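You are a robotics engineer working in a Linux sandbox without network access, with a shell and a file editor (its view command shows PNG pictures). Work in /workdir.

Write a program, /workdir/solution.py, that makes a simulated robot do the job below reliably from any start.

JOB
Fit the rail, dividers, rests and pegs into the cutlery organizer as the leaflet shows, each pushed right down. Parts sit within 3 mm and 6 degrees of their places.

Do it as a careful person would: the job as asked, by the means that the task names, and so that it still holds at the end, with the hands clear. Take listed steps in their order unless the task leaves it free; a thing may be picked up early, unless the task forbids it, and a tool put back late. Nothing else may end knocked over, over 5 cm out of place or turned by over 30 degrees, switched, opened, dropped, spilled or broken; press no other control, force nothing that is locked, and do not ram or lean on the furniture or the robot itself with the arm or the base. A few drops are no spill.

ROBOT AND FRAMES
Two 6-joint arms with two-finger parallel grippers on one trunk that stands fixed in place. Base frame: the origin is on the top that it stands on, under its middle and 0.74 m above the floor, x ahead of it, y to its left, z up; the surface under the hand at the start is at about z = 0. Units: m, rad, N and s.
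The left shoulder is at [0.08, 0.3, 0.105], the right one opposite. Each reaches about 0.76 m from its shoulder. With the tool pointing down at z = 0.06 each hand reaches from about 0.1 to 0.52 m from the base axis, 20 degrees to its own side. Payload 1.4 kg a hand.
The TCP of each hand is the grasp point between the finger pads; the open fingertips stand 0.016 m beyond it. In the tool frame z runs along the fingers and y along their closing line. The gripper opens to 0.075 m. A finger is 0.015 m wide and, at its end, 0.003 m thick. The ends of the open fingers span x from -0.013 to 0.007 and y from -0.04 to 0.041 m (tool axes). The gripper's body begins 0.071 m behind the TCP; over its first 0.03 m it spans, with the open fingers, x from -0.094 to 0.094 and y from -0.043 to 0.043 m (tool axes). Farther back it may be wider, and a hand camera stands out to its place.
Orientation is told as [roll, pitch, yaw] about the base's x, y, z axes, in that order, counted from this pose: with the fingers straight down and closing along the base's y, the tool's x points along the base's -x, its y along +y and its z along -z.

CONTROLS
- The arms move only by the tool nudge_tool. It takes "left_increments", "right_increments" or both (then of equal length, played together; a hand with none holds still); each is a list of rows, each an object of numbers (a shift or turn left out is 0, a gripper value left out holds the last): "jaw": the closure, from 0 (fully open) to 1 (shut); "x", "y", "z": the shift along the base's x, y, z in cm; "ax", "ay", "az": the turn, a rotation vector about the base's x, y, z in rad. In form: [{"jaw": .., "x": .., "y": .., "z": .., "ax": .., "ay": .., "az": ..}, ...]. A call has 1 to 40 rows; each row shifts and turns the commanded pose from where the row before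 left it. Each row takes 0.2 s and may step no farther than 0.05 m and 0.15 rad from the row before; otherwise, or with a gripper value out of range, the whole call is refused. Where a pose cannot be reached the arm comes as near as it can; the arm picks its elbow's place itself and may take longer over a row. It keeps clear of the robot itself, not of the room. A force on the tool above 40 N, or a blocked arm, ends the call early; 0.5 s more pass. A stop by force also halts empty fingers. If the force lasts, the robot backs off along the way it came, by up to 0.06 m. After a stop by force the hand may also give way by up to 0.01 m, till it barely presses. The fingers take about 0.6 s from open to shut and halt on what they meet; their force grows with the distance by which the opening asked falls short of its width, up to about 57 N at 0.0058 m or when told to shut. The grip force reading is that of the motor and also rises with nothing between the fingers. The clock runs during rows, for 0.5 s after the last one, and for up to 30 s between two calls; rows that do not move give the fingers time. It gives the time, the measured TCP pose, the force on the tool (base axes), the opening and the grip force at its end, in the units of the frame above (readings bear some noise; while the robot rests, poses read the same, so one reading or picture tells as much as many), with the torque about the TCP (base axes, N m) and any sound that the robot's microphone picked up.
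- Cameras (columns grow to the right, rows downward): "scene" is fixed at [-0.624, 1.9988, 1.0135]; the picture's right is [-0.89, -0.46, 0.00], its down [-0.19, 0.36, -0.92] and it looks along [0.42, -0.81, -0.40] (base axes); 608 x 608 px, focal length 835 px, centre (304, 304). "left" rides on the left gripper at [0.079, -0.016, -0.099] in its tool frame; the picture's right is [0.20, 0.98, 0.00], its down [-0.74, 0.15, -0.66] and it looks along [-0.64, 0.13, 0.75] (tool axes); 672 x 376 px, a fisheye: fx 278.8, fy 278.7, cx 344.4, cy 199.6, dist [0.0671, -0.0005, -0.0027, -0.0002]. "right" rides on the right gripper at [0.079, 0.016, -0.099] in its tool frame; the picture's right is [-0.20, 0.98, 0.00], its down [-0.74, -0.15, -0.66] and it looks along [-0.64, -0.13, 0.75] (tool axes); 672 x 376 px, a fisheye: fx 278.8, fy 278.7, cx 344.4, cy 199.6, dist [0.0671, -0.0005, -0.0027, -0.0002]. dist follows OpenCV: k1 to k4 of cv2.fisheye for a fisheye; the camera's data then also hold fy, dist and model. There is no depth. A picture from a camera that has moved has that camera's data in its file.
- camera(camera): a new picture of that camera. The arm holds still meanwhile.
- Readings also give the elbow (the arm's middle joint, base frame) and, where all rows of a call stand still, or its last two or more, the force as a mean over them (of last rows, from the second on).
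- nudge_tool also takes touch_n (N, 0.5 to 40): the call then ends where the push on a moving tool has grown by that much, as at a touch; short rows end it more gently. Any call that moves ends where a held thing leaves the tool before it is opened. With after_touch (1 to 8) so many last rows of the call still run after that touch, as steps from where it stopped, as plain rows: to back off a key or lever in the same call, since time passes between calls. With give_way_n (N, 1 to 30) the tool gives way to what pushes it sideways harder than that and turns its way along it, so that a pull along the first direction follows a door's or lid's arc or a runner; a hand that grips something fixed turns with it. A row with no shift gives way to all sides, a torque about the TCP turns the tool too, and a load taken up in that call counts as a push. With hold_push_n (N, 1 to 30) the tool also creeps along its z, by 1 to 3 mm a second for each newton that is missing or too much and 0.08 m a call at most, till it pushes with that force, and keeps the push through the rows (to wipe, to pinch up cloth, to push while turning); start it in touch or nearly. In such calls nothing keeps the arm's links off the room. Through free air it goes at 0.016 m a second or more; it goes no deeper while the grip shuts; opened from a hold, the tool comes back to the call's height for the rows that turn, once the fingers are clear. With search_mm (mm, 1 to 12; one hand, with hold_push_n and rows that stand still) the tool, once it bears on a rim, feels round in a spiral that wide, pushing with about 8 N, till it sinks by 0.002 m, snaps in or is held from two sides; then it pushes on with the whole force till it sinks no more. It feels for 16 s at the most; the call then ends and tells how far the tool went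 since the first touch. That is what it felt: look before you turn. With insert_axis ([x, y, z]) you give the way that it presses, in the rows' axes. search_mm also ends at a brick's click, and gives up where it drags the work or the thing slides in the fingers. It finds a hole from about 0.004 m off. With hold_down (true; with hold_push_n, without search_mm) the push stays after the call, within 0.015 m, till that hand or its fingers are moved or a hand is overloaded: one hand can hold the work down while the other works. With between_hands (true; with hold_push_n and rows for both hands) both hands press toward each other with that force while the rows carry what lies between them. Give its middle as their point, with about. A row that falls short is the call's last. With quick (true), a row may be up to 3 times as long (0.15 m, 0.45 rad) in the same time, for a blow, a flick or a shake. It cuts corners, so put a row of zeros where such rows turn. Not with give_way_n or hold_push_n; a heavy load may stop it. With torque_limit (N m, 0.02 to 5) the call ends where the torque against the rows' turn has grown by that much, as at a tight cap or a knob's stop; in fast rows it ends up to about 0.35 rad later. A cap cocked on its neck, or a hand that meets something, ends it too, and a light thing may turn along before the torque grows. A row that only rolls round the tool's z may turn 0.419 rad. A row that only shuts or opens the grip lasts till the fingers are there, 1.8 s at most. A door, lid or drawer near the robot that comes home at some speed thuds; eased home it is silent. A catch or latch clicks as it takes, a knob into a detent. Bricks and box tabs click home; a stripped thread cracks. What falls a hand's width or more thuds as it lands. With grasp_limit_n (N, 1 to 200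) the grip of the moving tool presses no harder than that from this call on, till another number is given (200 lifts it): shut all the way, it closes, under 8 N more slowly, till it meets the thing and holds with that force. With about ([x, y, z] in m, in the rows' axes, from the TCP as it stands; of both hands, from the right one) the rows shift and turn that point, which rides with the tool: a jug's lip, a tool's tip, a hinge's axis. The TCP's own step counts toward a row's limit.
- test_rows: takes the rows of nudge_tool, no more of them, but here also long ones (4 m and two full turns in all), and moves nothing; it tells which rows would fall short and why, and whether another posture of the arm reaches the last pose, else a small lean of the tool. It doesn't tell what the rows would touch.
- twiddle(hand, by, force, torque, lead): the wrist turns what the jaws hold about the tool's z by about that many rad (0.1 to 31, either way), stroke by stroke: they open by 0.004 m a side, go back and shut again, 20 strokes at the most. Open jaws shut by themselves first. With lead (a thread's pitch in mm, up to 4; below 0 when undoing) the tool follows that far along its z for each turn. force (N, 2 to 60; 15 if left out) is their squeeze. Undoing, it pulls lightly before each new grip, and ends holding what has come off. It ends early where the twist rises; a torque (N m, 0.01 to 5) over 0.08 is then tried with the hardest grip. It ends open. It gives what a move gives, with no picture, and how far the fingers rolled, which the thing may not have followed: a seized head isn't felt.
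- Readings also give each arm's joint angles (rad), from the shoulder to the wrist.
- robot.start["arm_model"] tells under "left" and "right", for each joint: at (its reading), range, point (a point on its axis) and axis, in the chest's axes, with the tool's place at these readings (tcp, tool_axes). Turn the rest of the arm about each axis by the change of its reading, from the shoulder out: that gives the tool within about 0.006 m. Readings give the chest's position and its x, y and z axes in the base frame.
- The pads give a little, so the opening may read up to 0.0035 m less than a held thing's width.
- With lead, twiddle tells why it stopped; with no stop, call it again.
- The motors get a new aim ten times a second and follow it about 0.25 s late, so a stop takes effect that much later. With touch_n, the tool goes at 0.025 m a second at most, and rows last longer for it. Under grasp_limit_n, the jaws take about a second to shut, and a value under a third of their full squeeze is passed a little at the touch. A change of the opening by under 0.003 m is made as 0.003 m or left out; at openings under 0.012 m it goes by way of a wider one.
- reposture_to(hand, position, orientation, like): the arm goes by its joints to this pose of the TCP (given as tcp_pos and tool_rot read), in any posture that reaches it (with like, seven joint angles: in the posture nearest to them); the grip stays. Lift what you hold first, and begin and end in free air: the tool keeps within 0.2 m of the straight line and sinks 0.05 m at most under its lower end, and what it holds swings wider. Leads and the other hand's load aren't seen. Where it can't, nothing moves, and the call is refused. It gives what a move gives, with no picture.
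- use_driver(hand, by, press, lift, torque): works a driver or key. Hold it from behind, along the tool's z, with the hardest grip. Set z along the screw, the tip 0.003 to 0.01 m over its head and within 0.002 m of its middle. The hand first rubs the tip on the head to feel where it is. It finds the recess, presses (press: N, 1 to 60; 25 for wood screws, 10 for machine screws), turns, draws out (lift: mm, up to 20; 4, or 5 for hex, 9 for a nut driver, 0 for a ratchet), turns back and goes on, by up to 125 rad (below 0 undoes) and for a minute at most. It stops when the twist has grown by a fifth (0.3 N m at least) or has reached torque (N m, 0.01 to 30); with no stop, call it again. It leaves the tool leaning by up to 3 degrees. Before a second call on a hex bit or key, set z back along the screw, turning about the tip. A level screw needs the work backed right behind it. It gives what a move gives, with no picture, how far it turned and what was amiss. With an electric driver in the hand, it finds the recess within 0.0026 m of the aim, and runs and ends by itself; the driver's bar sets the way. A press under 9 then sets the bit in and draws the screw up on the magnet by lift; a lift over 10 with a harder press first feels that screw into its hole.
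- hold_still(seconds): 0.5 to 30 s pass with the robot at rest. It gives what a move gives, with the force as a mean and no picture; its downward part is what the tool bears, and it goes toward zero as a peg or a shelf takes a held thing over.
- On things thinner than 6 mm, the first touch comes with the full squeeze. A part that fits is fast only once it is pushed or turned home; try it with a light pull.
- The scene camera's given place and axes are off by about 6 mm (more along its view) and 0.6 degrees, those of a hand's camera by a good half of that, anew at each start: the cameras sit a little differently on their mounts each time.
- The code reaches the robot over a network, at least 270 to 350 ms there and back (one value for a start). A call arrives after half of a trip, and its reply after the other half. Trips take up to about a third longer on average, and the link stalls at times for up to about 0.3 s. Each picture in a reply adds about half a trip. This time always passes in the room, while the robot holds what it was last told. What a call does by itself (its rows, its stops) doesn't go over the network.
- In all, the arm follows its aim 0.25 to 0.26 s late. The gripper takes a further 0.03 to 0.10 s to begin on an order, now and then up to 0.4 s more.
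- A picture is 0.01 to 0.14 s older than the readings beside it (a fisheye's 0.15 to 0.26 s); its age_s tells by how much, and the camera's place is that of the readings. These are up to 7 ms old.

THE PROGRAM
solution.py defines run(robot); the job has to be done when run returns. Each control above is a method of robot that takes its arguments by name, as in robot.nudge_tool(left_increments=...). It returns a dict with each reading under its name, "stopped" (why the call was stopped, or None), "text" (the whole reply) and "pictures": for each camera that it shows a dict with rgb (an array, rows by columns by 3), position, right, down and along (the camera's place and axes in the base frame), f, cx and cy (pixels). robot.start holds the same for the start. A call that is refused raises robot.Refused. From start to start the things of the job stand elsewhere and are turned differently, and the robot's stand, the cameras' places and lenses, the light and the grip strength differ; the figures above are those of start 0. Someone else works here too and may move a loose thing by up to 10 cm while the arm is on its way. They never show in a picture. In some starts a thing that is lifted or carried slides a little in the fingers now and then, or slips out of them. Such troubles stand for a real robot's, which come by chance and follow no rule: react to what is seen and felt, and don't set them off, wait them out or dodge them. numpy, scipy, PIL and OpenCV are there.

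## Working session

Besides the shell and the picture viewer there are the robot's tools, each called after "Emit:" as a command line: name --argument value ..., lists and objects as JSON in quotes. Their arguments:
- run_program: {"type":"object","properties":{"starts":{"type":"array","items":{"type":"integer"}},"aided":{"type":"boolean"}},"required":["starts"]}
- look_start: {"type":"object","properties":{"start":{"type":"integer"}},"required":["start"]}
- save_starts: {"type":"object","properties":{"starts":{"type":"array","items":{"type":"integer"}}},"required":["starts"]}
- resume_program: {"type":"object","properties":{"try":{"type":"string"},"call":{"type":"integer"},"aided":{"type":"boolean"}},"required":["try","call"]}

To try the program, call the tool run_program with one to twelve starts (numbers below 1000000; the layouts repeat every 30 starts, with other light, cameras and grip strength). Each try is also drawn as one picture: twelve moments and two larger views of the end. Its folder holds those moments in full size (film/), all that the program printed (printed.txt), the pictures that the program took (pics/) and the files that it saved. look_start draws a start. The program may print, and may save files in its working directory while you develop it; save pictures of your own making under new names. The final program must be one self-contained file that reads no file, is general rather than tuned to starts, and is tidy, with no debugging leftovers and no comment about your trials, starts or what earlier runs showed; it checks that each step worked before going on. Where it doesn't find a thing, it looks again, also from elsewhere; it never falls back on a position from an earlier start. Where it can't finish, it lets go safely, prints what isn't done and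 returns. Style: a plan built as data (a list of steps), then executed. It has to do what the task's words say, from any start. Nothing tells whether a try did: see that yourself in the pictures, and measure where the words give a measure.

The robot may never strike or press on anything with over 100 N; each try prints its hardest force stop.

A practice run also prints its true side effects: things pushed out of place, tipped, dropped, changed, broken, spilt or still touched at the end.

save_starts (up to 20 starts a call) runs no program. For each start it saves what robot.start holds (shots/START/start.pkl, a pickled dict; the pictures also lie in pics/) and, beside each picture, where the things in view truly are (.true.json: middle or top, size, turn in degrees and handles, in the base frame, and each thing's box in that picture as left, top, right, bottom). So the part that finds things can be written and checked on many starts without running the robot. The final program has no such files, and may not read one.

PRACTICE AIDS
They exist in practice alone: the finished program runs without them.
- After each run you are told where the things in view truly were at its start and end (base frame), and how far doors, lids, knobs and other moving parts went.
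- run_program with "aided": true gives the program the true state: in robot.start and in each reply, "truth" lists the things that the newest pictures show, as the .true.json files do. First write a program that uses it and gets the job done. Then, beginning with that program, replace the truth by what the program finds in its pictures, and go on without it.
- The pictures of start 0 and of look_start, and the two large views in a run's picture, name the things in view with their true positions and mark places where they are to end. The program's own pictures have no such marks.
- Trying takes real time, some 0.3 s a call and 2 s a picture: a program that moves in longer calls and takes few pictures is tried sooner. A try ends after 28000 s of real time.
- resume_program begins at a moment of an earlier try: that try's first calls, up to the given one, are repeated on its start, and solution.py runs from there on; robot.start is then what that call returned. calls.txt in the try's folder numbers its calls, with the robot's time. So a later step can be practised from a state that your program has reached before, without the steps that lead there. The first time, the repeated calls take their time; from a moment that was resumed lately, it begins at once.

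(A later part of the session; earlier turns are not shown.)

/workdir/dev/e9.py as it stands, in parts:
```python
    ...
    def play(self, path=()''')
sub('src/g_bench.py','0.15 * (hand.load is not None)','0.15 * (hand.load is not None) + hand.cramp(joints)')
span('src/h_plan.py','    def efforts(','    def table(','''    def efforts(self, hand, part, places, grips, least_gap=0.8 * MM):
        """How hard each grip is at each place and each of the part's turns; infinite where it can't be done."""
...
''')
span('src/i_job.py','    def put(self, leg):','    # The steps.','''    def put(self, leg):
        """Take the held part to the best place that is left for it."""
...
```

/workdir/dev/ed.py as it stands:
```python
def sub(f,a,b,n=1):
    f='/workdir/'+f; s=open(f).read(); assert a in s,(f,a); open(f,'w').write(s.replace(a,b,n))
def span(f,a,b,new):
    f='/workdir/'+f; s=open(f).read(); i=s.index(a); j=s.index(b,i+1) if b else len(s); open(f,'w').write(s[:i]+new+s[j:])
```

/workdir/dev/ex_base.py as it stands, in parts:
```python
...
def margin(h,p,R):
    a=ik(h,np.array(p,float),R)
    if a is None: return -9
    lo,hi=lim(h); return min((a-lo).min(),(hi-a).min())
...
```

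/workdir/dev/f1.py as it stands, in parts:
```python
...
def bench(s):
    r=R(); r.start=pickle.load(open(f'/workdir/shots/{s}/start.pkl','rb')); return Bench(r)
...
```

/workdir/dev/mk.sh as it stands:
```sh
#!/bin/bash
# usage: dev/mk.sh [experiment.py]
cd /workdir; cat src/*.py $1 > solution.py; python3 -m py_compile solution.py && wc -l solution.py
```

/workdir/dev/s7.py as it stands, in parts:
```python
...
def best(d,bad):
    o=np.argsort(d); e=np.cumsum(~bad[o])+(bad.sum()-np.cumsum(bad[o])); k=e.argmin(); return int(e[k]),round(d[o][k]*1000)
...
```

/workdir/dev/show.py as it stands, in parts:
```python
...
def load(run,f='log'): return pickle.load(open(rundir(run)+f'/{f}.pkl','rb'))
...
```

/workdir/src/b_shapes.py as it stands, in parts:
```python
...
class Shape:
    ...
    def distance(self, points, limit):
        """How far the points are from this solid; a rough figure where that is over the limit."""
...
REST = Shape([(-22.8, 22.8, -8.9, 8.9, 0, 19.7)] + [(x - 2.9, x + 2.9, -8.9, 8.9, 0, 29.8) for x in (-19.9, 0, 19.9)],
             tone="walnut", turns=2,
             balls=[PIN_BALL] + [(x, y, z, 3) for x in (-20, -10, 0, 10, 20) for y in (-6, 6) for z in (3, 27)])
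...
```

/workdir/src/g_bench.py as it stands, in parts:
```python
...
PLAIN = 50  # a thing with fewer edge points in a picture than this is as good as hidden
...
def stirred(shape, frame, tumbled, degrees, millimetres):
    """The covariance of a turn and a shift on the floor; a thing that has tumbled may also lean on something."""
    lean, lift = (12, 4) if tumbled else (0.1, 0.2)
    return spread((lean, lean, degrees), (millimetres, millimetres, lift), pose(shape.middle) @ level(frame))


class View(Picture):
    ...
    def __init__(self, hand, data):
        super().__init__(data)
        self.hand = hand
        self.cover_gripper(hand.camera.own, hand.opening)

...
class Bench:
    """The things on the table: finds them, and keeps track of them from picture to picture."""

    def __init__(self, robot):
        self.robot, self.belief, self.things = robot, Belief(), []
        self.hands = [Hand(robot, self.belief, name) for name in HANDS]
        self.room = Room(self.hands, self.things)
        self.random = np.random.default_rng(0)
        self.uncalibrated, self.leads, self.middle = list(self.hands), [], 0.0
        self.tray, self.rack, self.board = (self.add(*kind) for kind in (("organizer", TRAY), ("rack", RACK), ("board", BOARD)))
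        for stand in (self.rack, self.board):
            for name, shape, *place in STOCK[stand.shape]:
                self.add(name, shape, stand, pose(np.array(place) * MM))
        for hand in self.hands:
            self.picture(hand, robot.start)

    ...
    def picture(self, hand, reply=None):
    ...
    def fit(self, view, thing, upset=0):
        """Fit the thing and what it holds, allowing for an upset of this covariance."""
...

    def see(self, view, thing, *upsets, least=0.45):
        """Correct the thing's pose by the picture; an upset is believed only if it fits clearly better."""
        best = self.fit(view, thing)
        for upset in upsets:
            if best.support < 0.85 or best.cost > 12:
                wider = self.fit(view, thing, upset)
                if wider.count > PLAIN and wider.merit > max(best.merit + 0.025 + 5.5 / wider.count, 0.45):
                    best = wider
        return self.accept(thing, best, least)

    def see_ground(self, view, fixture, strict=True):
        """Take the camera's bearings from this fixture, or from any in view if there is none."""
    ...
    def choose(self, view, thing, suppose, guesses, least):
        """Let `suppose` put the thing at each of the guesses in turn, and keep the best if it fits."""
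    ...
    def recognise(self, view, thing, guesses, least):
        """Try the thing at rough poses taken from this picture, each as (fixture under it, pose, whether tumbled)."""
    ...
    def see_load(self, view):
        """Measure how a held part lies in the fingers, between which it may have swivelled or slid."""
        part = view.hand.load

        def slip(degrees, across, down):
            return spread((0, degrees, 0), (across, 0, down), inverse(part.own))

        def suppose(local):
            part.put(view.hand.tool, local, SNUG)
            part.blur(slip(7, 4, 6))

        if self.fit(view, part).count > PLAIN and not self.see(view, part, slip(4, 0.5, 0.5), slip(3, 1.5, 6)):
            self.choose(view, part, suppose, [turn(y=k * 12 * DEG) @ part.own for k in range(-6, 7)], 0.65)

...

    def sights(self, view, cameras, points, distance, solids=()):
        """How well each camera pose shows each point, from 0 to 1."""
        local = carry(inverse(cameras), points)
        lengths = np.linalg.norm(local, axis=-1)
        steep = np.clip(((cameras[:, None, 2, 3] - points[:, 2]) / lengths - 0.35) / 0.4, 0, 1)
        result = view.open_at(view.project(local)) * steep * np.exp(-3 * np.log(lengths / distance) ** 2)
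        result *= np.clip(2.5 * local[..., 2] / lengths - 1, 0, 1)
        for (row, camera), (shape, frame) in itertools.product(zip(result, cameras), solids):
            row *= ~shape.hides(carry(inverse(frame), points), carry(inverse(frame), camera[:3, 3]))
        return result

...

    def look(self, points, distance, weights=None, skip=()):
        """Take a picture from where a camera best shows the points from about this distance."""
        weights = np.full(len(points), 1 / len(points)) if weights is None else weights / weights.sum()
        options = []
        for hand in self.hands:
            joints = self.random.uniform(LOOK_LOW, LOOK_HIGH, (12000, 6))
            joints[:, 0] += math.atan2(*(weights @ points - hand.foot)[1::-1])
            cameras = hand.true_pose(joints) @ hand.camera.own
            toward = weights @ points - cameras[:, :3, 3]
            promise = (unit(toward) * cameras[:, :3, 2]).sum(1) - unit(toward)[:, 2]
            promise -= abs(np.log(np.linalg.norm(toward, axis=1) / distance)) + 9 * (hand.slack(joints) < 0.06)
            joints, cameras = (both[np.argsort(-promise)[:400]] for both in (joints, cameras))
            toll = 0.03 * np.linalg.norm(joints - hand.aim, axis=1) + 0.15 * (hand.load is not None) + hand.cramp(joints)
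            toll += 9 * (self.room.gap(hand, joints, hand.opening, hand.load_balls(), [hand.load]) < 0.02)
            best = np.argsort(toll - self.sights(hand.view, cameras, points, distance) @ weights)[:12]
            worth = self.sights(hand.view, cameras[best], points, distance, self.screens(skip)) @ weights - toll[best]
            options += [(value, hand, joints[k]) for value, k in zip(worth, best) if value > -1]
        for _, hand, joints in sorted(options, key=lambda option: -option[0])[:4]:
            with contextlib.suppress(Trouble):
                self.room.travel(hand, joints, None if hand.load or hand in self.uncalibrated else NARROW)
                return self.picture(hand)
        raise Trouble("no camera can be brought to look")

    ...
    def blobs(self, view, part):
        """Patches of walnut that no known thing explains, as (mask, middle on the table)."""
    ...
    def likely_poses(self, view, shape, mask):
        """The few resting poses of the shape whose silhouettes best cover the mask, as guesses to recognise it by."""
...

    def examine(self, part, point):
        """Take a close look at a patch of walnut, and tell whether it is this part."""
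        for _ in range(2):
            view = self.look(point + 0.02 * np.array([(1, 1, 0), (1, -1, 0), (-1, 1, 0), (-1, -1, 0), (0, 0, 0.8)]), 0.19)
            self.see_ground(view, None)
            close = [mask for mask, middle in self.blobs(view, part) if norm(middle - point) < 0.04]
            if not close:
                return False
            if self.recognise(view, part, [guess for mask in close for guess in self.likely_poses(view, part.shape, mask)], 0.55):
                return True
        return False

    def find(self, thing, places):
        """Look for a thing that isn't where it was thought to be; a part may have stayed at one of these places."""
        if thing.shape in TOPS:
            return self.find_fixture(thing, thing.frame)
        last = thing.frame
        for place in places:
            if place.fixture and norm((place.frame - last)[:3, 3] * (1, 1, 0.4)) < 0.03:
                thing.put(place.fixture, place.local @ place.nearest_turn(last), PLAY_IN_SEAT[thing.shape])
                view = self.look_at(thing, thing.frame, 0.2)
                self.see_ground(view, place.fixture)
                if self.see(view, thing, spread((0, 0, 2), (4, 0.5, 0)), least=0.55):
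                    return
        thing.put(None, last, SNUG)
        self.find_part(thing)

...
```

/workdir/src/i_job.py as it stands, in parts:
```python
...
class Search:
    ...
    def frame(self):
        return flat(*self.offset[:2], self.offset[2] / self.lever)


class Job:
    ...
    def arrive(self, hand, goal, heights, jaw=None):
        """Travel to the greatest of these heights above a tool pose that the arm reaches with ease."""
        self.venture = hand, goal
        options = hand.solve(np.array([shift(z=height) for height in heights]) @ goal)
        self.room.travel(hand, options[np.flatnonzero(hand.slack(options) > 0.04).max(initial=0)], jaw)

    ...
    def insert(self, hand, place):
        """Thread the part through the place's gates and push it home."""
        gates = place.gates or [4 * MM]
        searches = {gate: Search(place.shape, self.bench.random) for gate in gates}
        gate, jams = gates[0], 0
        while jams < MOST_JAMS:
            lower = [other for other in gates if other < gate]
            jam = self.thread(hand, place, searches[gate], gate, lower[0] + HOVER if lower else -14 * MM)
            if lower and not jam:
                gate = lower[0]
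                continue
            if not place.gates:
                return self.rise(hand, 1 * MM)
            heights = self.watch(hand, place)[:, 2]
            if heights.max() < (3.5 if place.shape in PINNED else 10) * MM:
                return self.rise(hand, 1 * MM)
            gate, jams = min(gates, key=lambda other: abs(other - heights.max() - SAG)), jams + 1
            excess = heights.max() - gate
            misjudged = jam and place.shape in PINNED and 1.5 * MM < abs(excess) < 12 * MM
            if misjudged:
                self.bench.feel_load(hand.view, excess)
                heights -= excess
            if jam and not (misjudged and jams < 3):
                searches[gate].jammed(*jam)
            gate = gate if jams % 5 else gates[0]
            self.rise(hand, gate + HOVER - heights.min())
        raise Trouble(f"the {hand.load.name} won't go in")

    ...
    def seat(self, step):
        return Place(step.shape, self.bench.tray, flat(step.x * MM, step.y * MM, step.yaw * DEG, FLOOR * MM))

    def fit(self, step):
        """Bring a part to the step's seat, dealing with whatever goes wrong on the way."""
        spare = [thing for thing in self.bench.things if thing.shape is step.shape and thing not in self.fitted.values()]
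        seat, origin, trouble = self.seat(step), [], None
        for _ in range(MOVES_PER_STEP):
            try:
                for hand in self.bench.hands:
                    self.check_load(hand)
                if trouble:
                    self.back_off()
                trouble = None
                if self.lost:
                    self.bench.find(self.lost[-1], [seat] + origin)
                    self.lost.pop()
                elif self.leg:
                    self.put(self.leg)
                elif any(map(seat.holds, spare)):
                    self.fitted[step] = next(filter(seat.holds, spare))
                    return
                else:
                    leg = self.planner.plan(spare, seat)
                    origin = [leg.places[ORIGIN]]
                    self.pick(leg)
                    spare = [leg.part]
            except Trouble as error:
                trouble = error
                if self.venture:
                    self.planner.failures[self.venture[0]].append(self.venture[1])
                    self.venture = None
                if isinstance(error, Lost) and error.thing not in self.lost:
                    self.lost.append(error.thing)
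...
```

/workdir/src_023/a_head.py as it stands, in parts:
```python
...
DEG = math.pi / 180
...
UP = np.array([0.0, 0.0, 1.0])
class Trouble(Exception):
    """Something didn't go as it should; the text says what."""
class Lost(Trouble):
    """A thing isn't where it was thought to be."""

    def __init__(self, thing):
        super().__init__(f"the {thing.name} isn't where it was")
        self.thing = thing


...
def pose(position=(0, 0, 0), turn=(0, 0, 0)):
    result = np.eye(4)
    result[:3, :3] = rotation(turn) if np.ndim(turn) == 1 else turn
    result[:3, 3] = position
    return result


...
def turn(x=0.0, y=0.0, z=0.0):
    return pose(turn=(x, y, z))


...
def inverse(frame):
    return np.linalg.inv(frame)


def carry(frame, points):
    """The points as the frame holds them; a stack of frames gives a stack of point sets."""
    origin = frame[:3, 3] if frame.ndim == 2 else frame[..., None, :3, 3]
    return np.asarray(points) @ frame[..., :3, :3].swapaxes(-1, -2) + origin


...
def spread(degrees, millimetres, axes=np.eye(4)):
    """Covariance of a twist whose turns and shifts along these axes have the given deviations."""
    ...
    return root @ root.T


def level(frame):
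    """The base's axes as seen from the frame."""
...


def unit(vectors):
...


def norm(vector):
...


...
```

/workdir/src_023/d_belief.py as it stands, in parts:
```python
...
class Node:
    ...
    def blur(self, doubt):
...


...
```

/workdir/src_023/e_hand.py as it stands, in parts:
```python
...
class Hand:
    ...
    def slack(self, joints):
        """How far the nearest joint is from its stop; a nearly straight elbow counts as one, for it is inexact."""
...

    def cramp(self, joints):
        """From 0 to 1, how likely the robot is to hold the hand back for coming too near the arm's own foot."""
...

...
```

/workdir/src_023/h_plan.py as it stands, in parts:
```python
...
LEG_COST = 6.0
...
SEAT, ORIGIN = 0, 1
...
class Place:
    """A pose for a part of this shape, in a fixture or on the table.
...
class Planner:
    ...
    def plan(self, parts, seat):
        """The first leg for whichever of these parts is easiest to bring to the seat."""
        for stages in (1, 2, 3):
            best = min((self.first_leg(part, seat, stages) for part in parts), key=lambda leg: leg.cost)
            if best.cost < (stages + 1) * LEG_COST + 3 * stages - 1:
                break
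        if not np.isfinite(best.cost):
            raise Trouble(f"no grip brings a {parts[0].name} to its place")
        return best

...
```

```bash
cd /workdir/dev; cat > /tmp/e.py <<'EOF'
from ed import *
# (1) margins
sub('src/g_bench.py','''    def see(self, view, thing, *upsets, least=0.45):
        """Correct the thing's pose by the picture; an upset is believed only if it fits clearly better."""''',
'''    def see(self, view, thing, *upsets, least=0.45, margin=0.025):
        """Correct the thing's pose by the picture; an upset is believed only if it fits better by a margin."""''')
sub('src/g_bench.py','max(best.merit + 0.025 + 5.5 / wider.count, 0.45)','max(best.merit + margin + 5.5 / wider.count, 0.45)')
span('src/g_bench.py','''        if self.fit(view, part).count > PLAIN and not self.see(view, part, slip(4''','''    def sights(''',
'''        slips = [] if self.felt else [slip(4, 0.5, 0.5), slip(3, 1.5, 6)]
        if self.fit(view, part).count > PLAIN and not self.see(view, part, *slips, margin=0.12 if part.shape is REST else 0.025):
            self.choose(view, part, suppose, [turn(y=k * 12 * DEG) @ part.own for k in range(-6, 7)], 0.65)

    def feel_load(self, view, excess):
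        """Take in that a held part hangs this much lower than thought, along the line on which sight is weakest."""
        part = view.hand.load
        way = carry(part.frame, part.shape.middle) - view.hand.camera.frame[:3, 3] if part.shape is REST else UP
        part.error = part.error @ inverse(part.frame) @ pose(-excess * way / way[2]) @ part.frame
        part.blur(spread(0.5, (2, 2, 0.3), level(part.frame)))
        self.see(view, part)
        self.felt = True

''')
sub('src/g_bench.py','''        self.uncalibrated, self.leads, self.middle = list(self.hands), [], 0.0''','''        self.uncalibrated, self.leads, self.middle, self.felt = list(self.hands), [], 0.0, False''')
sub('src/g_bench.py','''    """The things on the table: finds them, and keeps track of them from picture to picture."""
''','''    """The things on the table: finds them, and keeps track of them from picture to picture.

    `leads` are patches that may be loose parts, `middle` is the table's middle along y, and `felt` tells
    that touch has shown how the held part lies.
    """
''')
sub('src/i_job.py','''        self.venture = hand, goal
''','''        self.venture, self.bench.felt = (hand, goal), False
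''')
# (3) second view
sub('src/g_bench.py','''    def look(self, points, distance, weights=None, skip=()):
        """Take a picture from where a camera best shows the points from about this distance."""''',
'''    def look(self, points, distance, weights=None, skip=(), unlike=np.zeros(3)):
        """Take a picture from where a camera best shows the points from about this distance, along a line unlike this one."""''')
sub('src/g_bench.py','''            promise -= abs(np.log(np.linalg.norm(toward, axis=1) / distance)) + 9 * (hand.slack(joints) < 0.06)
            joints, cameras = (both[np.argsort(-promise)[:400]] for both in (joints, cameras))
            toll = 0.03 * np.linalg.norm(joints - hand.aim, axis=1) + 0.15 * (hand.load is not None) + hand.cramp(joints)
''','''            sameness = np.clip(5 * unit(toward) @ unit(unlike) - 4, 0, 1)
            promise -= abs(np.log(np.linalg.norm(toward, axis=1) / distance)) + 9 * (hand.slack(joints) < 0.06) + sameness
            joints, cameras, sameness = (each[np.argsort(-promise)[:400]] for each in (joints, cameras, sameness))
            toll = 0.03 * np.linalg.norm(joints - hand.aim, axis=1) + 0.15 * (hand.load is not None) + hand.cramp(joints) + 0.6 * sameness
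''')
span('src/g_bench.py','''    def examine(self, part, point):''','''    def find(self, thing, places):''',
'''    def examine(self, part, point):
        """Take close looks at a patch of walnut from two sides, and tell whether it is this part."""
        around = point + 0.02 * np.array([(1, 1, 0), (1, -1, 0), (-1, 1, 0), (-1, -1, 0), (0, 0, 0.8)])
        sight, known = np.zeros(3), False
        for _ in range(4):
            view = self.look(around, 0.19, skip=[part], unlike=sight)
            sight = point - view.hand.camera.frame[:3, 3]
            self.see_ground(view, None)
            if known and self.see(view, part, stirred(part.shape, part.frame, True, 5, 5), least=0.5):
                return True
            close = [mask for mask, middle in self.blobs(view, part) if norm(middle - point) < 0.04]
            if not close:
                break
            known = self.recognise(view, part, [guess for mask in close for guess in self.likely_poses(view, part.shape, mask)], 0.55)
        return known

''')
# (4) plan failure
sub('src/a_head.py','''    def __init__(self, thing):
        super().__init__(f"the {thing.name} isn't where it was")''','''    def __init__(self, thing, fault="isn't where it was"):
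        super().__init__(f"the {thing.name} {fault}")''')
sub('src/h_plan.py','''            raise Trouble(f"no grip brings a {parts[0].name} to its place")''','''            raise Lost(self.bench.random.choice(parts), "can't be brought to its seat with any grip")''')
sub('src/i_job.py','''                    leg = self.planner.plan(spare, seat)
                    origin = [leg.places[ORIGIN]]
''','''                    origins = [Place(part.shape, part.parent, part.own) for part in spare]
                    leg = self.planner.plan(spare, seat)
''')
sub('src/i_job.py','seat, origin, trouble = self.seat(step), [], None','seat, origins, trouble = self.seat(step), [], None')
sub('src/i_job.py','[seat] + origin)','[seat] + origins)')
# (5)
sub('src/i_job.py','''        raise Trouble(f"the {hand.load.name} won't go in")''','''        self.leg.to_go[SEAT] += LEG_COST * (place.fixture is self.bench.tray)
        raise Trouble(f"the {hand.load.name} won't go in")''')
EOF
python3 /tmp/e.py; cd ..; cat /tmp/t_rests.py | tail -3; dev/mk.sh /tmp/t_rests.py; grep -n "" /dev/null; grep -E "=====|TROUBLE|STOP|FEEL|examine|\] find " runs/024_start47/trace.txt | head -30
```

```text
    except Exception as e: say(traceback.format_exc()); print('CRASH',repr(e))
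    finally: dump()
PLAN=PLAN[6:9]
1993 solution.py
[19 t81 p8] fit =========== rest 1
[19 t81 p8] find rest
[22 t94 p9] examine [ 156.2 -148.5   20. ]
[24 t97 p10] examine -> True None [ 156.6 -148.6   10. ] tilt 0
[24 t97 p10] find rest
[24 t97 p10] examine [ 270.9 -321.1   20. ]
[27 t110 p11] examine -> True None [ 272.1 -322.9   10. ] tilt 0
[27 t110 p11] find rest
[30 t121 p12] examine [173.6 -62.4  20. ]
[32 t125 p13] examine -> True None [177.2 -57.1   1.9] tilt 26
[71 t226 p21] fit =========== rest 2
[140 t415 p37] fit =========== rest 3
[140 t415 p37] TROUBLE in plan no grip brings a rest to its place
[140 t415 p37] TROUBLE in plan no grip brings a rest to its place
[140 t415 p37] TROUBLE in plan no grip brings a rest to its place
[140 t415 p37] TROUBLE in plan no grip brings a rest to its place
[140 t415 p37] TROUBLE in plan no grip brings a rest to its place
[140 t415 p37] TROUBLE in plan no grip brings a rest to its place
[140 t415 p37] TROUBLE in plan no grip brings a rest to its place
[140 t415 p37] TROUBLE in plan no grip brings a rest to its place
[140 t415 p37] TROUBLE in plan no grip brings a rest to its place
[140 t415 p37] TROUBLE in plan no grip brings a rest to its place
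[140 t415 p37] TROUBLE in plan no grip brings a rest to its placeTraceback (most recent call last):
  File "/tmp/e.py", line 1, in <module>
    from ed import *
ModuleNotFoundError: No module named 'ed'
```

```bash
cd /workdir/dev; PYTHONPATH=. python3 /tmp/e.py; cd ..; dev/mk.sh /tmp/t_rests.py
```

```text
2006 solution.py
```

Emit:
run_program --starts '[40,47,17,52]' --aided true

```text
start 40: the program ran to its end; ended at 483 s after 173 calls; force stops 0; side effects: none; picture: runs/025_start40/film.png
truly, at the start (base frame, m): cutlery organizer middle [0.309, 0.089, 0.03], turned 76.0 degrees; cross rail middle [0.36, 0.48, 0.028], turned 0.0 degrees; long divider middle [0.305, 0.44, 0.028], turned 0.0 degrees; long divider middle [0.305, 0.4, 0.028], turned 0.0 degrees; long divider middle [0.305, 0.36, 0.028], turned 0.0 degrees; short divider middle [0.393, -0.185, 0.028], turned 0.0 degrees; short divider middle [0.393, -0.255, 0.028], turned 0.0 degrees; dish peg middle [0.26, -0.165, 0.043], turned -90.0 degrees; dish peg middle [0.26, -0.22, 0.043], turned -90.0 degrees; dish peg middle [0.26, -0.275, 0.043], turned -90.0 degrees; dish peg middle [0.315, -0.165, 0.043], turned -90.0 degrees; dish peg middle [0.315, -0.22, 0.043], turned -90.0 degrees; dish peg middle [0.315, -0.275, 0.043], turned -90.0 degrees; cutlery rest middle [0.013, -0.12, 0.02], turned 58.0 degrees; cutlery rest middle [0.2, -0.22, 0.025], turned -90.0 degrees; cutlery rest middle [0.273, -0.368, 0.02], turned 46.0 degrees
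truly, at the end (base frame, m): cutlery organizer middle [0.309, 0.089, 0.03], turned 76.0 degrees; cross rail middle [0.36, 0.48, 0.028], turned 0.0 degrees; long divider middle [0.305, 0.44, 0.028], turned 0.0 degrees; long divider middle [0.305, 0.4, 0.028], turned 0.0 degrees; long divider middle [0.305, 0.36, 0.028], turned 0.0 degrees; short divider middle [0.393, -0.185, 0.028], turned 0.0 degrees; dish peg middle [0.26, -0.165, 0.043], turned -90.0 degrees; dish peg middle [0.26, -0.22, 0.043], turned -90.0 degrees; dish peg middle [0.26, -0.275, 0.043], turned -90.0 degrees; dish peg middle [0.315, -0.22, 0.043], turned -90.0 degrees; dish peg middle [0.315, -0.275, 0.043], turned -90.0 degrees; cutlery rest middle [0.29, 0.058, 0.025], turned 75.0 degrees
All parts are fitted.
JUDGE OK [0.8 1. ]
cpu 40 pictures 46 troubles 0 jams 0

start 47: the program ran to its end; ended at 829 s after 249 calls; force stops 0; side effects: none; picture: runs/025_start47/film.png
truly, at the start (base frame, m): cutlery organizer middle [0.344, 0.195, 0.03], turned -94.0 degrees; cross rail middle [0.36, 0.58, 0.028], turned 0.0 degrees; long divider middle [0.305, 0.54, 0.028], turned 0.0 degrees; long divider middle [0.305, 0.5, 0.028], turned 0.0 degrees; long divider middle [0.305, 0.46, 0.028], turned 0.0 degrees; short divider middle [0.393, -0.085, 0.028], turned 0.0 degrees; short divider middle [0.393, -0.155, 0.028], turned 0.0 degrees; dish peg middle [0.26, -0.065, 0.043], turned -90.0 degrees; dish peg middle [0.26, -0.12, 0.043], turned -90.0 degrees; dish peg middle [0.26, -0.175, 0.043], turned -90.0 degrees; dish peg middle [0.315, -0.065, 0.043], turned -90.0 degrees; dish peg middle [0.315, -0.12, 0.043], turned -90.0 degrees; dish peg middle [0.315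, -0.175, 0.043], turned -90.0 degrees; cutlery rest middle [0.161, -0.059, 0.02], turned 137.0 degrees; cutlery rest middle [0.148, -0.149, 0.02], turned 165.0 degrees; cutlery rest middle [0.261, -0.323, 0.02], turned -80.0 degrees
truly, at the end (base frame, m): cutlery organizer middle [0.344, 0.195, 0.03], turned -94.0 degrees; cross rail middle [0.36, 0.58, 0.028], turned 0.0 degrees; long divider middle [0.305, 0.54, 0.028], turned 0.0 degrees; long divider middle [0.305, 0.5, 0.028], turned 0.0 degrees; long divider middle [0.305, 0.46, 0.028], turned 0.0 degrees; short divider middle [0.393, -0.085, 0.028], turned 0.0 degrees; dish peg middle [0.26, -0.065, 0.043], turned -90.0 degrees; dish peg middle [0.26, -0.12, 0.043], turned -90.0 degrees; dish peg middle [0.26, -0.175, 0.043], turned -90.0 degrees; dish peg middle [0.315, -0.065, 0.043], turned -90.0 degrees; dish peg middle [0.315, -0.12, 0.043], turned -90.0 degrees; dish peg middle [0.315, -0.175, 0.043], turned -90.0 degrees; cutlery rest middle [0.161, -0.059, 0.02], turned 137.0 degrees; cutlery rest middle [0.365, 0.346, 0.025], turned -94.0 degrees; cutlery rest middle [0.361, 0.287, 0.025], turned -94.0 degrees
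JUDGE BAD rest 3(58,0,0) n1 [0.6 0. ]
CRASH RuntimeError('development limit')
cpu 97 pictures 81 troubles 10 jams 0

start 17: the program ran to its end; ended at 741 s after 234 calls; force stops 0; side effects: none; picture: runs/025_start17/film.png
truly, at the start (base frame, m): cutlery organizer middle [0.344, 0.195, 0.03], turned -94.0 degrees; cross rail middle [0.36, 0.58, 0.028], turned 0.0 degrees; long divider middle [0.305, 0.54, 0.028], turned 0.0 degrees; long divider middle [0.305, 0.5, 0.028], turned 0.0 degrees; long divider middle [0.305, 0.46, 0.028], turned 0.0 degrees; short divider middle [0.393, -0.085, 0.028], turned 0.0 degrees; short divider middle [0.393, -0.155, 0.028], turned 0.0 degrees; dish peg middle [0.26, -0.065, 0.043], turned -90.0 degrees; dish peg middle [0.26, -0.12, 0.043], turned -90.0 degrees; dish peg middle [0.26, -0.175, 0.043], turned -90.0 degrees; dish peg middle [0.315, -0.065, 0.043], turned -90.0 degrees; dish peg middle [0.315, -0.12, 0.043], turned -90.0 degrees; dish peg middle [0.315, -0.175, 0.043], turned -90.0 degrees; cutlery rest middle [0.161, -0.059, 0.02], turned 137.0 degrees; cutlery rest middle [0.148, -0.149, 0.02], turned 165.0 degrees; cutlery rest middle [0.261, -0.323, 0.02], turned -80.0 degrees
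truly, at the end (base frame, m): cutlery organizer middle [0.344, 0.195, 0.03], turned -94.0 degrees; cross rail middle [0.36, 0.58, 0.028], turned 0.0 degrees; long divider middle [0.305, 0.54, 0.028], turned 0.0 degrees; long divider middle [0.305, 0.5, 0.028], turned 0.0 degrees; long divider middle [0.305, 0.46, 0.028], turned 0.0 degrees; short divider middle [0.393, -0.085, 0.028], turned 0.0 degrees; short divider middle [0.393, -0.155, 0.028], turned 0.0 degrees; dish peg middle [0.26, -0.065, 0.043], turned -90.0 degrees; dish peg middle [0.26, -0.12, 0.043], turned -90.0 degrees; dish peg middle [0.26, -0.175, 0.043], turned -90.0 degrees; dish peg middle [0.315, -0.065, 0.043], turned -90.0 degrees; dish peg middle [0.315, -0.12, 0.043], turned -90.0 degrees; dish peg middle [0.315, -0.175, 0.043], turned -90.0 degrees; cutlery rest middle [0.161, -0.059, 0.02], turned 137.0 degrees; cutlery rest middle [0.365, 0.346, 0.025], turned -95.0 degrees; cutlery rest middle [0.361, 0.286, 0.025], turned -94.0 degrees
JUDGE BAD rest 3(57,0,0) n1 [1.2 1. ]
CRASH RuntimeError('development limit')
cpu 88 pictures 75 troubles 10 jams 0

start 52: the program ran to its end; ended at 855 s after 281 calls; force stops 0; side effects: none; picture: runs/025_start52/film.png
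truly, at the start (base frame, m): cutlery organizer middle [0.313, 0.095, 0.03], turned -95.0 degrees; cross rail middle [0.36, 0.48, 0.028], turned 0.0 degrees; long divider middle [0.305, 0.44, 0.028], turned 0.0 degrees; long divider middle [0.305, 0.4, 0.028], turned 0.0 degrees; long divider middle [0.305, 0.36, 0.028], turned 0.0 degrees; short divider middle [0.393, -0.185, 0.028], turned 0.0 degrees; short divider middle [0.393, -0.255, 0.028], turned 0.0 degrees; dish peg middle [0.26, -0.165, 0.043], turned -90.0 degrees; dish peg middle [0.26, -0.22, 0.043], turned -90.0 degrees; dish peg middle [0.26, -0.275, 0.043], turned -90.0 degrees; dish peg middle [0.315, -0.165, 0.043], turned -90.0 degrees; dish peg middle [0.315, -0.22, 0.043], turned -90.0 degrees; dish peg middle [0.315, -0.275, 0.043], turned -90.0 degrees; cutlery rest middle [0.129, -0.169, 0.009], turned -57.0 degrees; cutlery rest middle [0.025, -0.093, 0.02], turned 26.0 degrees; cutlery rest middle [0.264, -0.388, 0.02], turned -155.0 degrees
truly, at the end (base frame, m): cutlery organizer middle [0.313, 0.095, 0.03], turned -95.0 degrees; cross rail middle [0.36, 0.48, 0.028], turned 0.0 degrees; long divider middle [0.305, 0.44, 0.028], turned 0.0 degrees; long divider middle [0.305, 0.4, 0.028], turned 0.0 degrees; long divider middle [0.305, 0.36, 0.028], turned 0.0 degrees; short divider middle [0.393, -0.185, 0.028], turned 0.0 degrees; short divider middle [0.393, -0.255, 0.028], turned 0.0 degrees; dish peg middle [0.26, -0.165, 0.043], turned -90.0 degrees; dish peg middle [0.26, -0.22, 0.043], turned -90.0 degrees; dish peg middle [0.26, -0.275, 0.043], turned -90.0 degrees; dish peg middle [0.315, -0.165, 0.043], turned -90.0 degrees; dish peg middle [0.315, -0.22, 0.043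], turned -90.0 degrees; dish peg middle [0.315, -0.275, 0.043], turned -90.0 degrees; cutlery rest middle [0.332, 0.187, 0.025], turned 85.0 degrees; cutlery rest middle [0.326, 0.129, 0.025], turned 85.0 degrees; cutlery rest middle [0.337, 0.246, 0.025], turned -95.0 degrees
All parts are fitted.
JUDGE OK [1. 0.]
cpu 76 pictures 70 troubles 3 jams 0
```

```bash
cd /workdir; for s in 47 17; do grep -E "=====|TROUBLE|STOP|FEEL|examine|\] find |pick " runs/025_start$s/trace.txt | head -24; echo; done; grep -E "=====|TROUBLE|STOP|FEEL|examine|\] find |pick " runs/025_start52/trace.txt | head -50
```

```text
[19 t84 p8] fit =========== rest 1
[19 t84 p8] find rest
[21 t89 p9] examine [ 160.6 -145.8   20. ]
[25 t98 p11] examine -> True None [ 156.6 -144.9   10. ] tilt 0
[25 t98 p11] find rest
[25 t98 p11] examine [164.7 -50.7  20. ]
[31 t121 p13] examine -> True None [177.4 -54.5  11.3] tilt 25
[31 t121 p13] find rest
[40 t160 p16] examine [ 278.4 -346.7   20. ]
[45 t178 p18] examine -> True None [ 276.  -321.4   10. ] tilt 0
[45 t178 p18] pick rest left cost 8.6 at [ 160.2 -146.7   10. ] tool [ 0.  0. 23.] tilt 0.40
[53 t205 p21] pick done, slid [-0.3  1.9  0.1  1.4 -0.  -0.5] w17.4
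[88 t295 p26] fit =========== rest 2
[88 t295 p26] pick rest right cost 16.1 at [ 276.1 -321.    10. ] tool [ 0.  0. 27.] tilt 0.20
[98 t323 p29] pick done, slid [-0.1 -0.5  0.1 -1.2 -0.1  1.2] w17.4
[116 t373 p33] pick rest left cost 7.5 at [ 210.8 -116.3   15.8] tool [ 0.  0. 27.] tilt 0.30
[125 t406 p36] pick done, slid [-0.6 -0.4  0.2  1.3  0.2  1. ] w17.4
[159 t496 p41] fit =========== rest 3
[159 t496 p41] TROUBLE in plan the rest can't be brought to its seat with any grip
[159 t496 p41] find rest
[161 t505 p42] examine [166.7 -53.1  20. ]
[166 t528 p44] examine -> True None [175.8 -53.8  10. ] tilt 27
[166 t528 p44] TROUBLE in plan the rest can't be brought to its seat with any grip
[166 t528 p44] find rest

[19 t85 p8] fit =========== rest 1
[19 t85 p8] find rest
[21 t92 p9] examine [ 159.3 -143.4   20. ]
[25 t102 p11] examine -> True None [ 159.3 -149.3   10. ] tilt 0
[25 t102 p11] find rest
[25 t102 p11] examine [170.3 -56.6  20. ]
[30 t123 p13] examine -> True None [177.3 -57.   11.8] tilt 26
[30 t123 p13] find rest
[30 t123 p13] examine [ 276.5 -318.1   20. ]
[35 t143 p15] examine -> True None [ 275.2 -320.2   10. ] tilt 0
[35 t143 p15] pick rest left cost 8.6 at [ 161.2 -147.6   10.1] tool [ 0.  0. 23.] tilt 0.40
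[43 t168 p18] pick done, slid [ 0.1  0.6  0.1 -0.2  0.3  0.3] w17.3
[67 t231 p22] feel_load FEEL -1.8
[87 t274 p26] fit =========== rest 2
[87 t274 p26] pick rest right cost 16.1 at [ 275.2 -320.2   10. ] tool [ 0.  0. 27.] tilt 0.20
[95 t296 p29] pick done, slid [ 0.  -0.9 -0.  -1.5 -0.2  2.1] w17.3
[113 t344 p33] pick rest left cost 7.5 at [ 213.  -118.4   15.7] tool [ 0.  0. 27.] tilt 0.30
[123 t378 p36] pick done, slid [-0.3 -0.7  0.  -2.1 -0.1  0.2] w17.3
[158 t468 p41] fit =========== rest 3
[158 t468 p41] TROUBLE in plan the rest can't be brought to its seat with any grip
[158 t468 p41] find rest
[160 t475 p42] examine [169.7 -57.2  20. ]
[162 t479 p43] examine -> False None [  178.2   -56.8 -1000. ] tilt 0
[165 t493 p44] examine [168.4 -55.1  20. ]

[21 t87 p9] fit =========== rest 1
[21 t87 p9] find rest
[24 t100 p10] examine [ 122.2 -174.6   20. ]
[29 t122 p12] examine -> True None [ 130.2 -168.6    8.9] tilt 90
[29 t122 p12] find rest
[29 t122 p12] examine [ 249.  -400.9   20. ]
[31 t127 p13] examine -> False None [  169.4  -223.1 -1000. ] tilt 0
[31 t127 p13] examine [ 17.4 -92.9  20. ]
[37 t152 p15] examine -> True None [  22.6 -100.9    8.9] tilt 88
[37 t152 p15] find rest
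[46 t192 p18] examine [ 259.1 -394.4   20. ]
[50 t200 p20] examine -> True None [ 246.  -397.4   10. ] tilt 0
[50 t200 p20] pick rest right cost 16.4 at [ 246.  -397.4   10. ] tool [ 0.  0. 27.] tilt 0.20
[58 t223 p23] pick done, slid [-0.4 -0.3 -0.1 -1.5  0.   1.8] w17.3
[76 t268 p27] pick rest left cost 7.8 at [ 191.8 -168.    15.7] tool [ 0.  0. 27.] tilt 0.40
[84 t298 p30] pick done, slid [-0.1  0.3  0.2  0.2 -0.   0.4] w17.3
[118 t381 p35] fit =========== rest 2
[118 t381 p35] pick rest right cost 33.5 at [ 128.9 -167.7    8.9] tool [ 0. 10. 12.] tilt 1.57
[127 t421 p38] pick done, slid [ 0.3 -1.2  0.1 -0.1  0.2 -0.1] w45.0
[144 t466 p41] pick rest right cost 19.4 at [ 229.  -393.7    8.9] tool [ 0. 10. 24.] tilt 0.90
[153 t494 p44] pick done, slid [-0.4 -0.5  0.   1.  -0.1 -2.8] w45.1
[174 t550 p48] pick rest left cost 7.8 at [ 195.4 -168.1   15.5] tool [ 0.  0. 27.] tilt 0.40
[183 t579 p51] pick done, slid [-0.1  0.8 -0.   0.5 -0.1  1.7] w17.1
[219 t668 p56] fit =========== rest 3
[219 t668 p56] pick rest right cost 35.3 at [  24.7 -104.4    8.1] tool [19.  10.5 14.9] tilt 1.57
[222 t695 p56] STOP/SOUND None ["right hand out of reach, approached as far as the arm can: row 14 (row 14: the arm would meet the robot's body; short by 0.004 m and 0.017 rad)", "right joints allow a turn about the tool's z of: [0.0, -0.349]"]
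[222 t695 p56] TROUBLE in pick the right arm was stopped: out of reach
[222 t695 p56] pick rest right cost 35.5 at [  24.7 -104.4    8.1] tool [19.  10.5 14.9] tilt 1.57
[225 t712 p57] TROUBLE in pick the rest isn't where it was
[228 t719 p57] find rest
[230 t722 p58] examine [ 11.8 -98.   20. ]
[234 t732 p60] examine -> True None [ 20.6 -97.1  10. ] tilt 0
[234 t732 p60] pick rest right cost 9.6 at [ 20.6 -97.1  10. ] tool [ 0.  0. 23.] tilt 0.50
[235 t739 p60] STOP/SOUND None ["right hand out of reach, approached as far as the arm can: row 27 (row 27: the arm would meet the robot's body; short by 0.005 m and 0.07 rad)", "right joints allow a turn about the tool's z of: [0.349, 0.0]"]
[235 t739 p60] TROUBLE in pick the right arm was stopped: out of reach
[235 t739 p60] pick rest left cost 10.0 at [ 20.6 -97.1  10. ] tool [ 0.  0. 23.] tilt 0.20
[244 t768 p63] pick done, slid [-0.3  0.3 -0.2 -1.9 -0.1 -0. ] w17.3
```

```bash
cd /workdir/dev; cat show.py; sed -n '/\[25 t102 p11\] examine \[/,/p13\] examine ->/p' ../runs/025_start17/trace.txt; sed -n '/\[31 t127 p13\] examine \[ 17/,/p15\] examine ->/p' ../runs/025_start52/trace.txt; COLS=2 python3 show.py 025_17 1 12 13 12r 13r
```

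```text
from lib import *
SH={'organizer':TRAY,'rack':RACK,'board':BOARD,'rail':RAIL,'long divider':LONG_DIVIDER,'short divider':SHORT_DIVIDER,'peg':PEG,'rest':REST}
def rundir(run): return '/workdir/runs/%s_start%s'%tuple(run.split('_'))
def load(run,f='log'): return pickle.load(open(rundir(run)+f'/{f}.pkl','rb'))
def pic(e):
    d=dict(e['data'],rgb=cv2.imdecode(e['jpg'],1)); p=Picture(d); p.cover_gripper(e['mount'],e['opening']); return p
class N: pass
def view(e,cam=None):
    h=N(); h.camera=N(); h.camera.own=e['mount']; h.camera.frame=e['cam'] if cam is None else cam; h.opening=e['opening']
    return View(h,dict(e['data'],rgb=cv2.imdecode(e['jpg'],1)))
def draw(L,i,k=1.3,crop=None,lines=True):
    e=L[i]; p=pic(e); C=inverse(e['cam'])
    al=[(SH[n],C@f) for n,f in e['things'] if f[2,3]>-0.5]
    return overlay(p,[(s,f,(0,255,0) if j<3 else(0,0,255),C[:3,2],al[:j]+al[j+1:]) for j,(s,f) in enumerate(al)] if lines else [],k=k,crop=crop,label=str(i))
def model_of(f):
    T=f['things']; k=f['thing']; return [(SH[T[k][0]],I4)]+[(SH[n],inverse(T[k][1])@g) for (n,g),p in zip(T,f['parents']) if p==k]
def screens_of(f):
    T=f['things']; k=f['thing']; C=inverse(f['cam']); return [(SH[n],C@g) for j,((n,g),p) in enumerate(zip(T,f['parents'])) if j!=k and p!=k]
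def backing(e,f,k=1.0,crop=None,label=''):
    p=pic(e); C=inverse(f['cam']); c=Contour(p,model_of(f),f['frame'],C[:3,2],screens_of(f),900)
    im=overlay(p,[],k=k)
    if len(c.places)>=12:
        px,nr,_=c.at(f['frame']); off,cl=p.find_edges(px,nr,c.signed,c.layer,1.2); s=np.minimum(2*cl,1)*np.exp(-0.5*(off/0.6)**2)
        for (u,v),q,sg in zip((px+0.5)*k-0.5,s,c.signed): cv2.circle(im,(int(round(u)),int(round(v))),1,(0,255,0) if q>0.5 else (0,0,255) if sg else (255,0,255),-1)
    if crop: x0,y0,x1,y1=[int(v*k) for v in crop]; im=im[y0:y1,x0:x1].copy()
    cv2.putText(im,'%s %.2f n%d'%(label,f['support'],f['count']),(5,15),0,0.5,(0,255,255),1); return im
if __name__=='__main__':
    L=load(sys.argv[1]); print(len(L))
    k=float(sys.argv[2]); crop=eval(os.environ.get('CROP','None'))
    one=lambda i: backing(L[int(i.split(':')[0])],L[int(i.split(':')[0])]['fits'][int(i.split(':')[1])],k,crop,i) if ':' in i else draw(L,int(i.rstrip('r')),k,crop,not i.endswith('r'))
    mont([one(i) for i in sys.argv[3:]],'/workdir/pics/a.png',int(os.environ.get('COLS',2)))
[25 t102 p11] examine [170.3 -56.6  20. ]
[27 t106 p12]    fit organizer 0.89 n234 c10 [-1.5  4.2  1.3  0.  -0.1 -0.3]  
[27 t106 p12]    fit board 0.71 n900 c4 [-0.2  0.5 -0.3  0.2 -0.1 -0.1]  
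[27 t106 p12]    fit rest 0.72 n294 c12 [ -3.8  -4.2  -0.6 -15.3  -4.8  -6.7]  
[30 t123 p13]    fit board 0.69 n489 c3 [-0.3  5.9  2.9  0.2 -0.  -0. ]  
[30 t123 p13]    fit rest 0.72 n337 c6 [-2.8 -1.6  8.4  1.3 -0.6  0. ] WIDE 
[30 t123 p13] examine -> True None [177.3 -57.   11.8] tilt 26
[31 t127 p13] examine [ 17.4 -92.9  20. ]
[34 t140 p14]    fit rest 0.72 n260 c7 [-0.3  4.9  6.1  6.7 -0.4  0.8]  
[37 t152 p15]    fit board 0.75 n825 c2 [ 0.5  1.7 -1.   0.2  0.3 -0. ]  
[37 t152 p15]    fit rest 0.51 n188 c2 [-1.8 -1.1 -6.  -9.   0.7  5.1] WIDE 
[37 t152 p15] examine -> True None [  22.6 -100.9    8.9] tilt 88
75
```

View /workdir/dev/pics/a.png

```text
The path /workdir/dev/pics/a.png does not exist. Please provide a valid path.
```

```bash
cd /workdir/dev; COLS=2 python3 show.py 025_17 1 12 13 12r 13r; cp ../pics/a.png ../pics/b.png;  COLS=2 python3 show.py 025_52 1 14 15 14r 15r
```

```text
75
70
```

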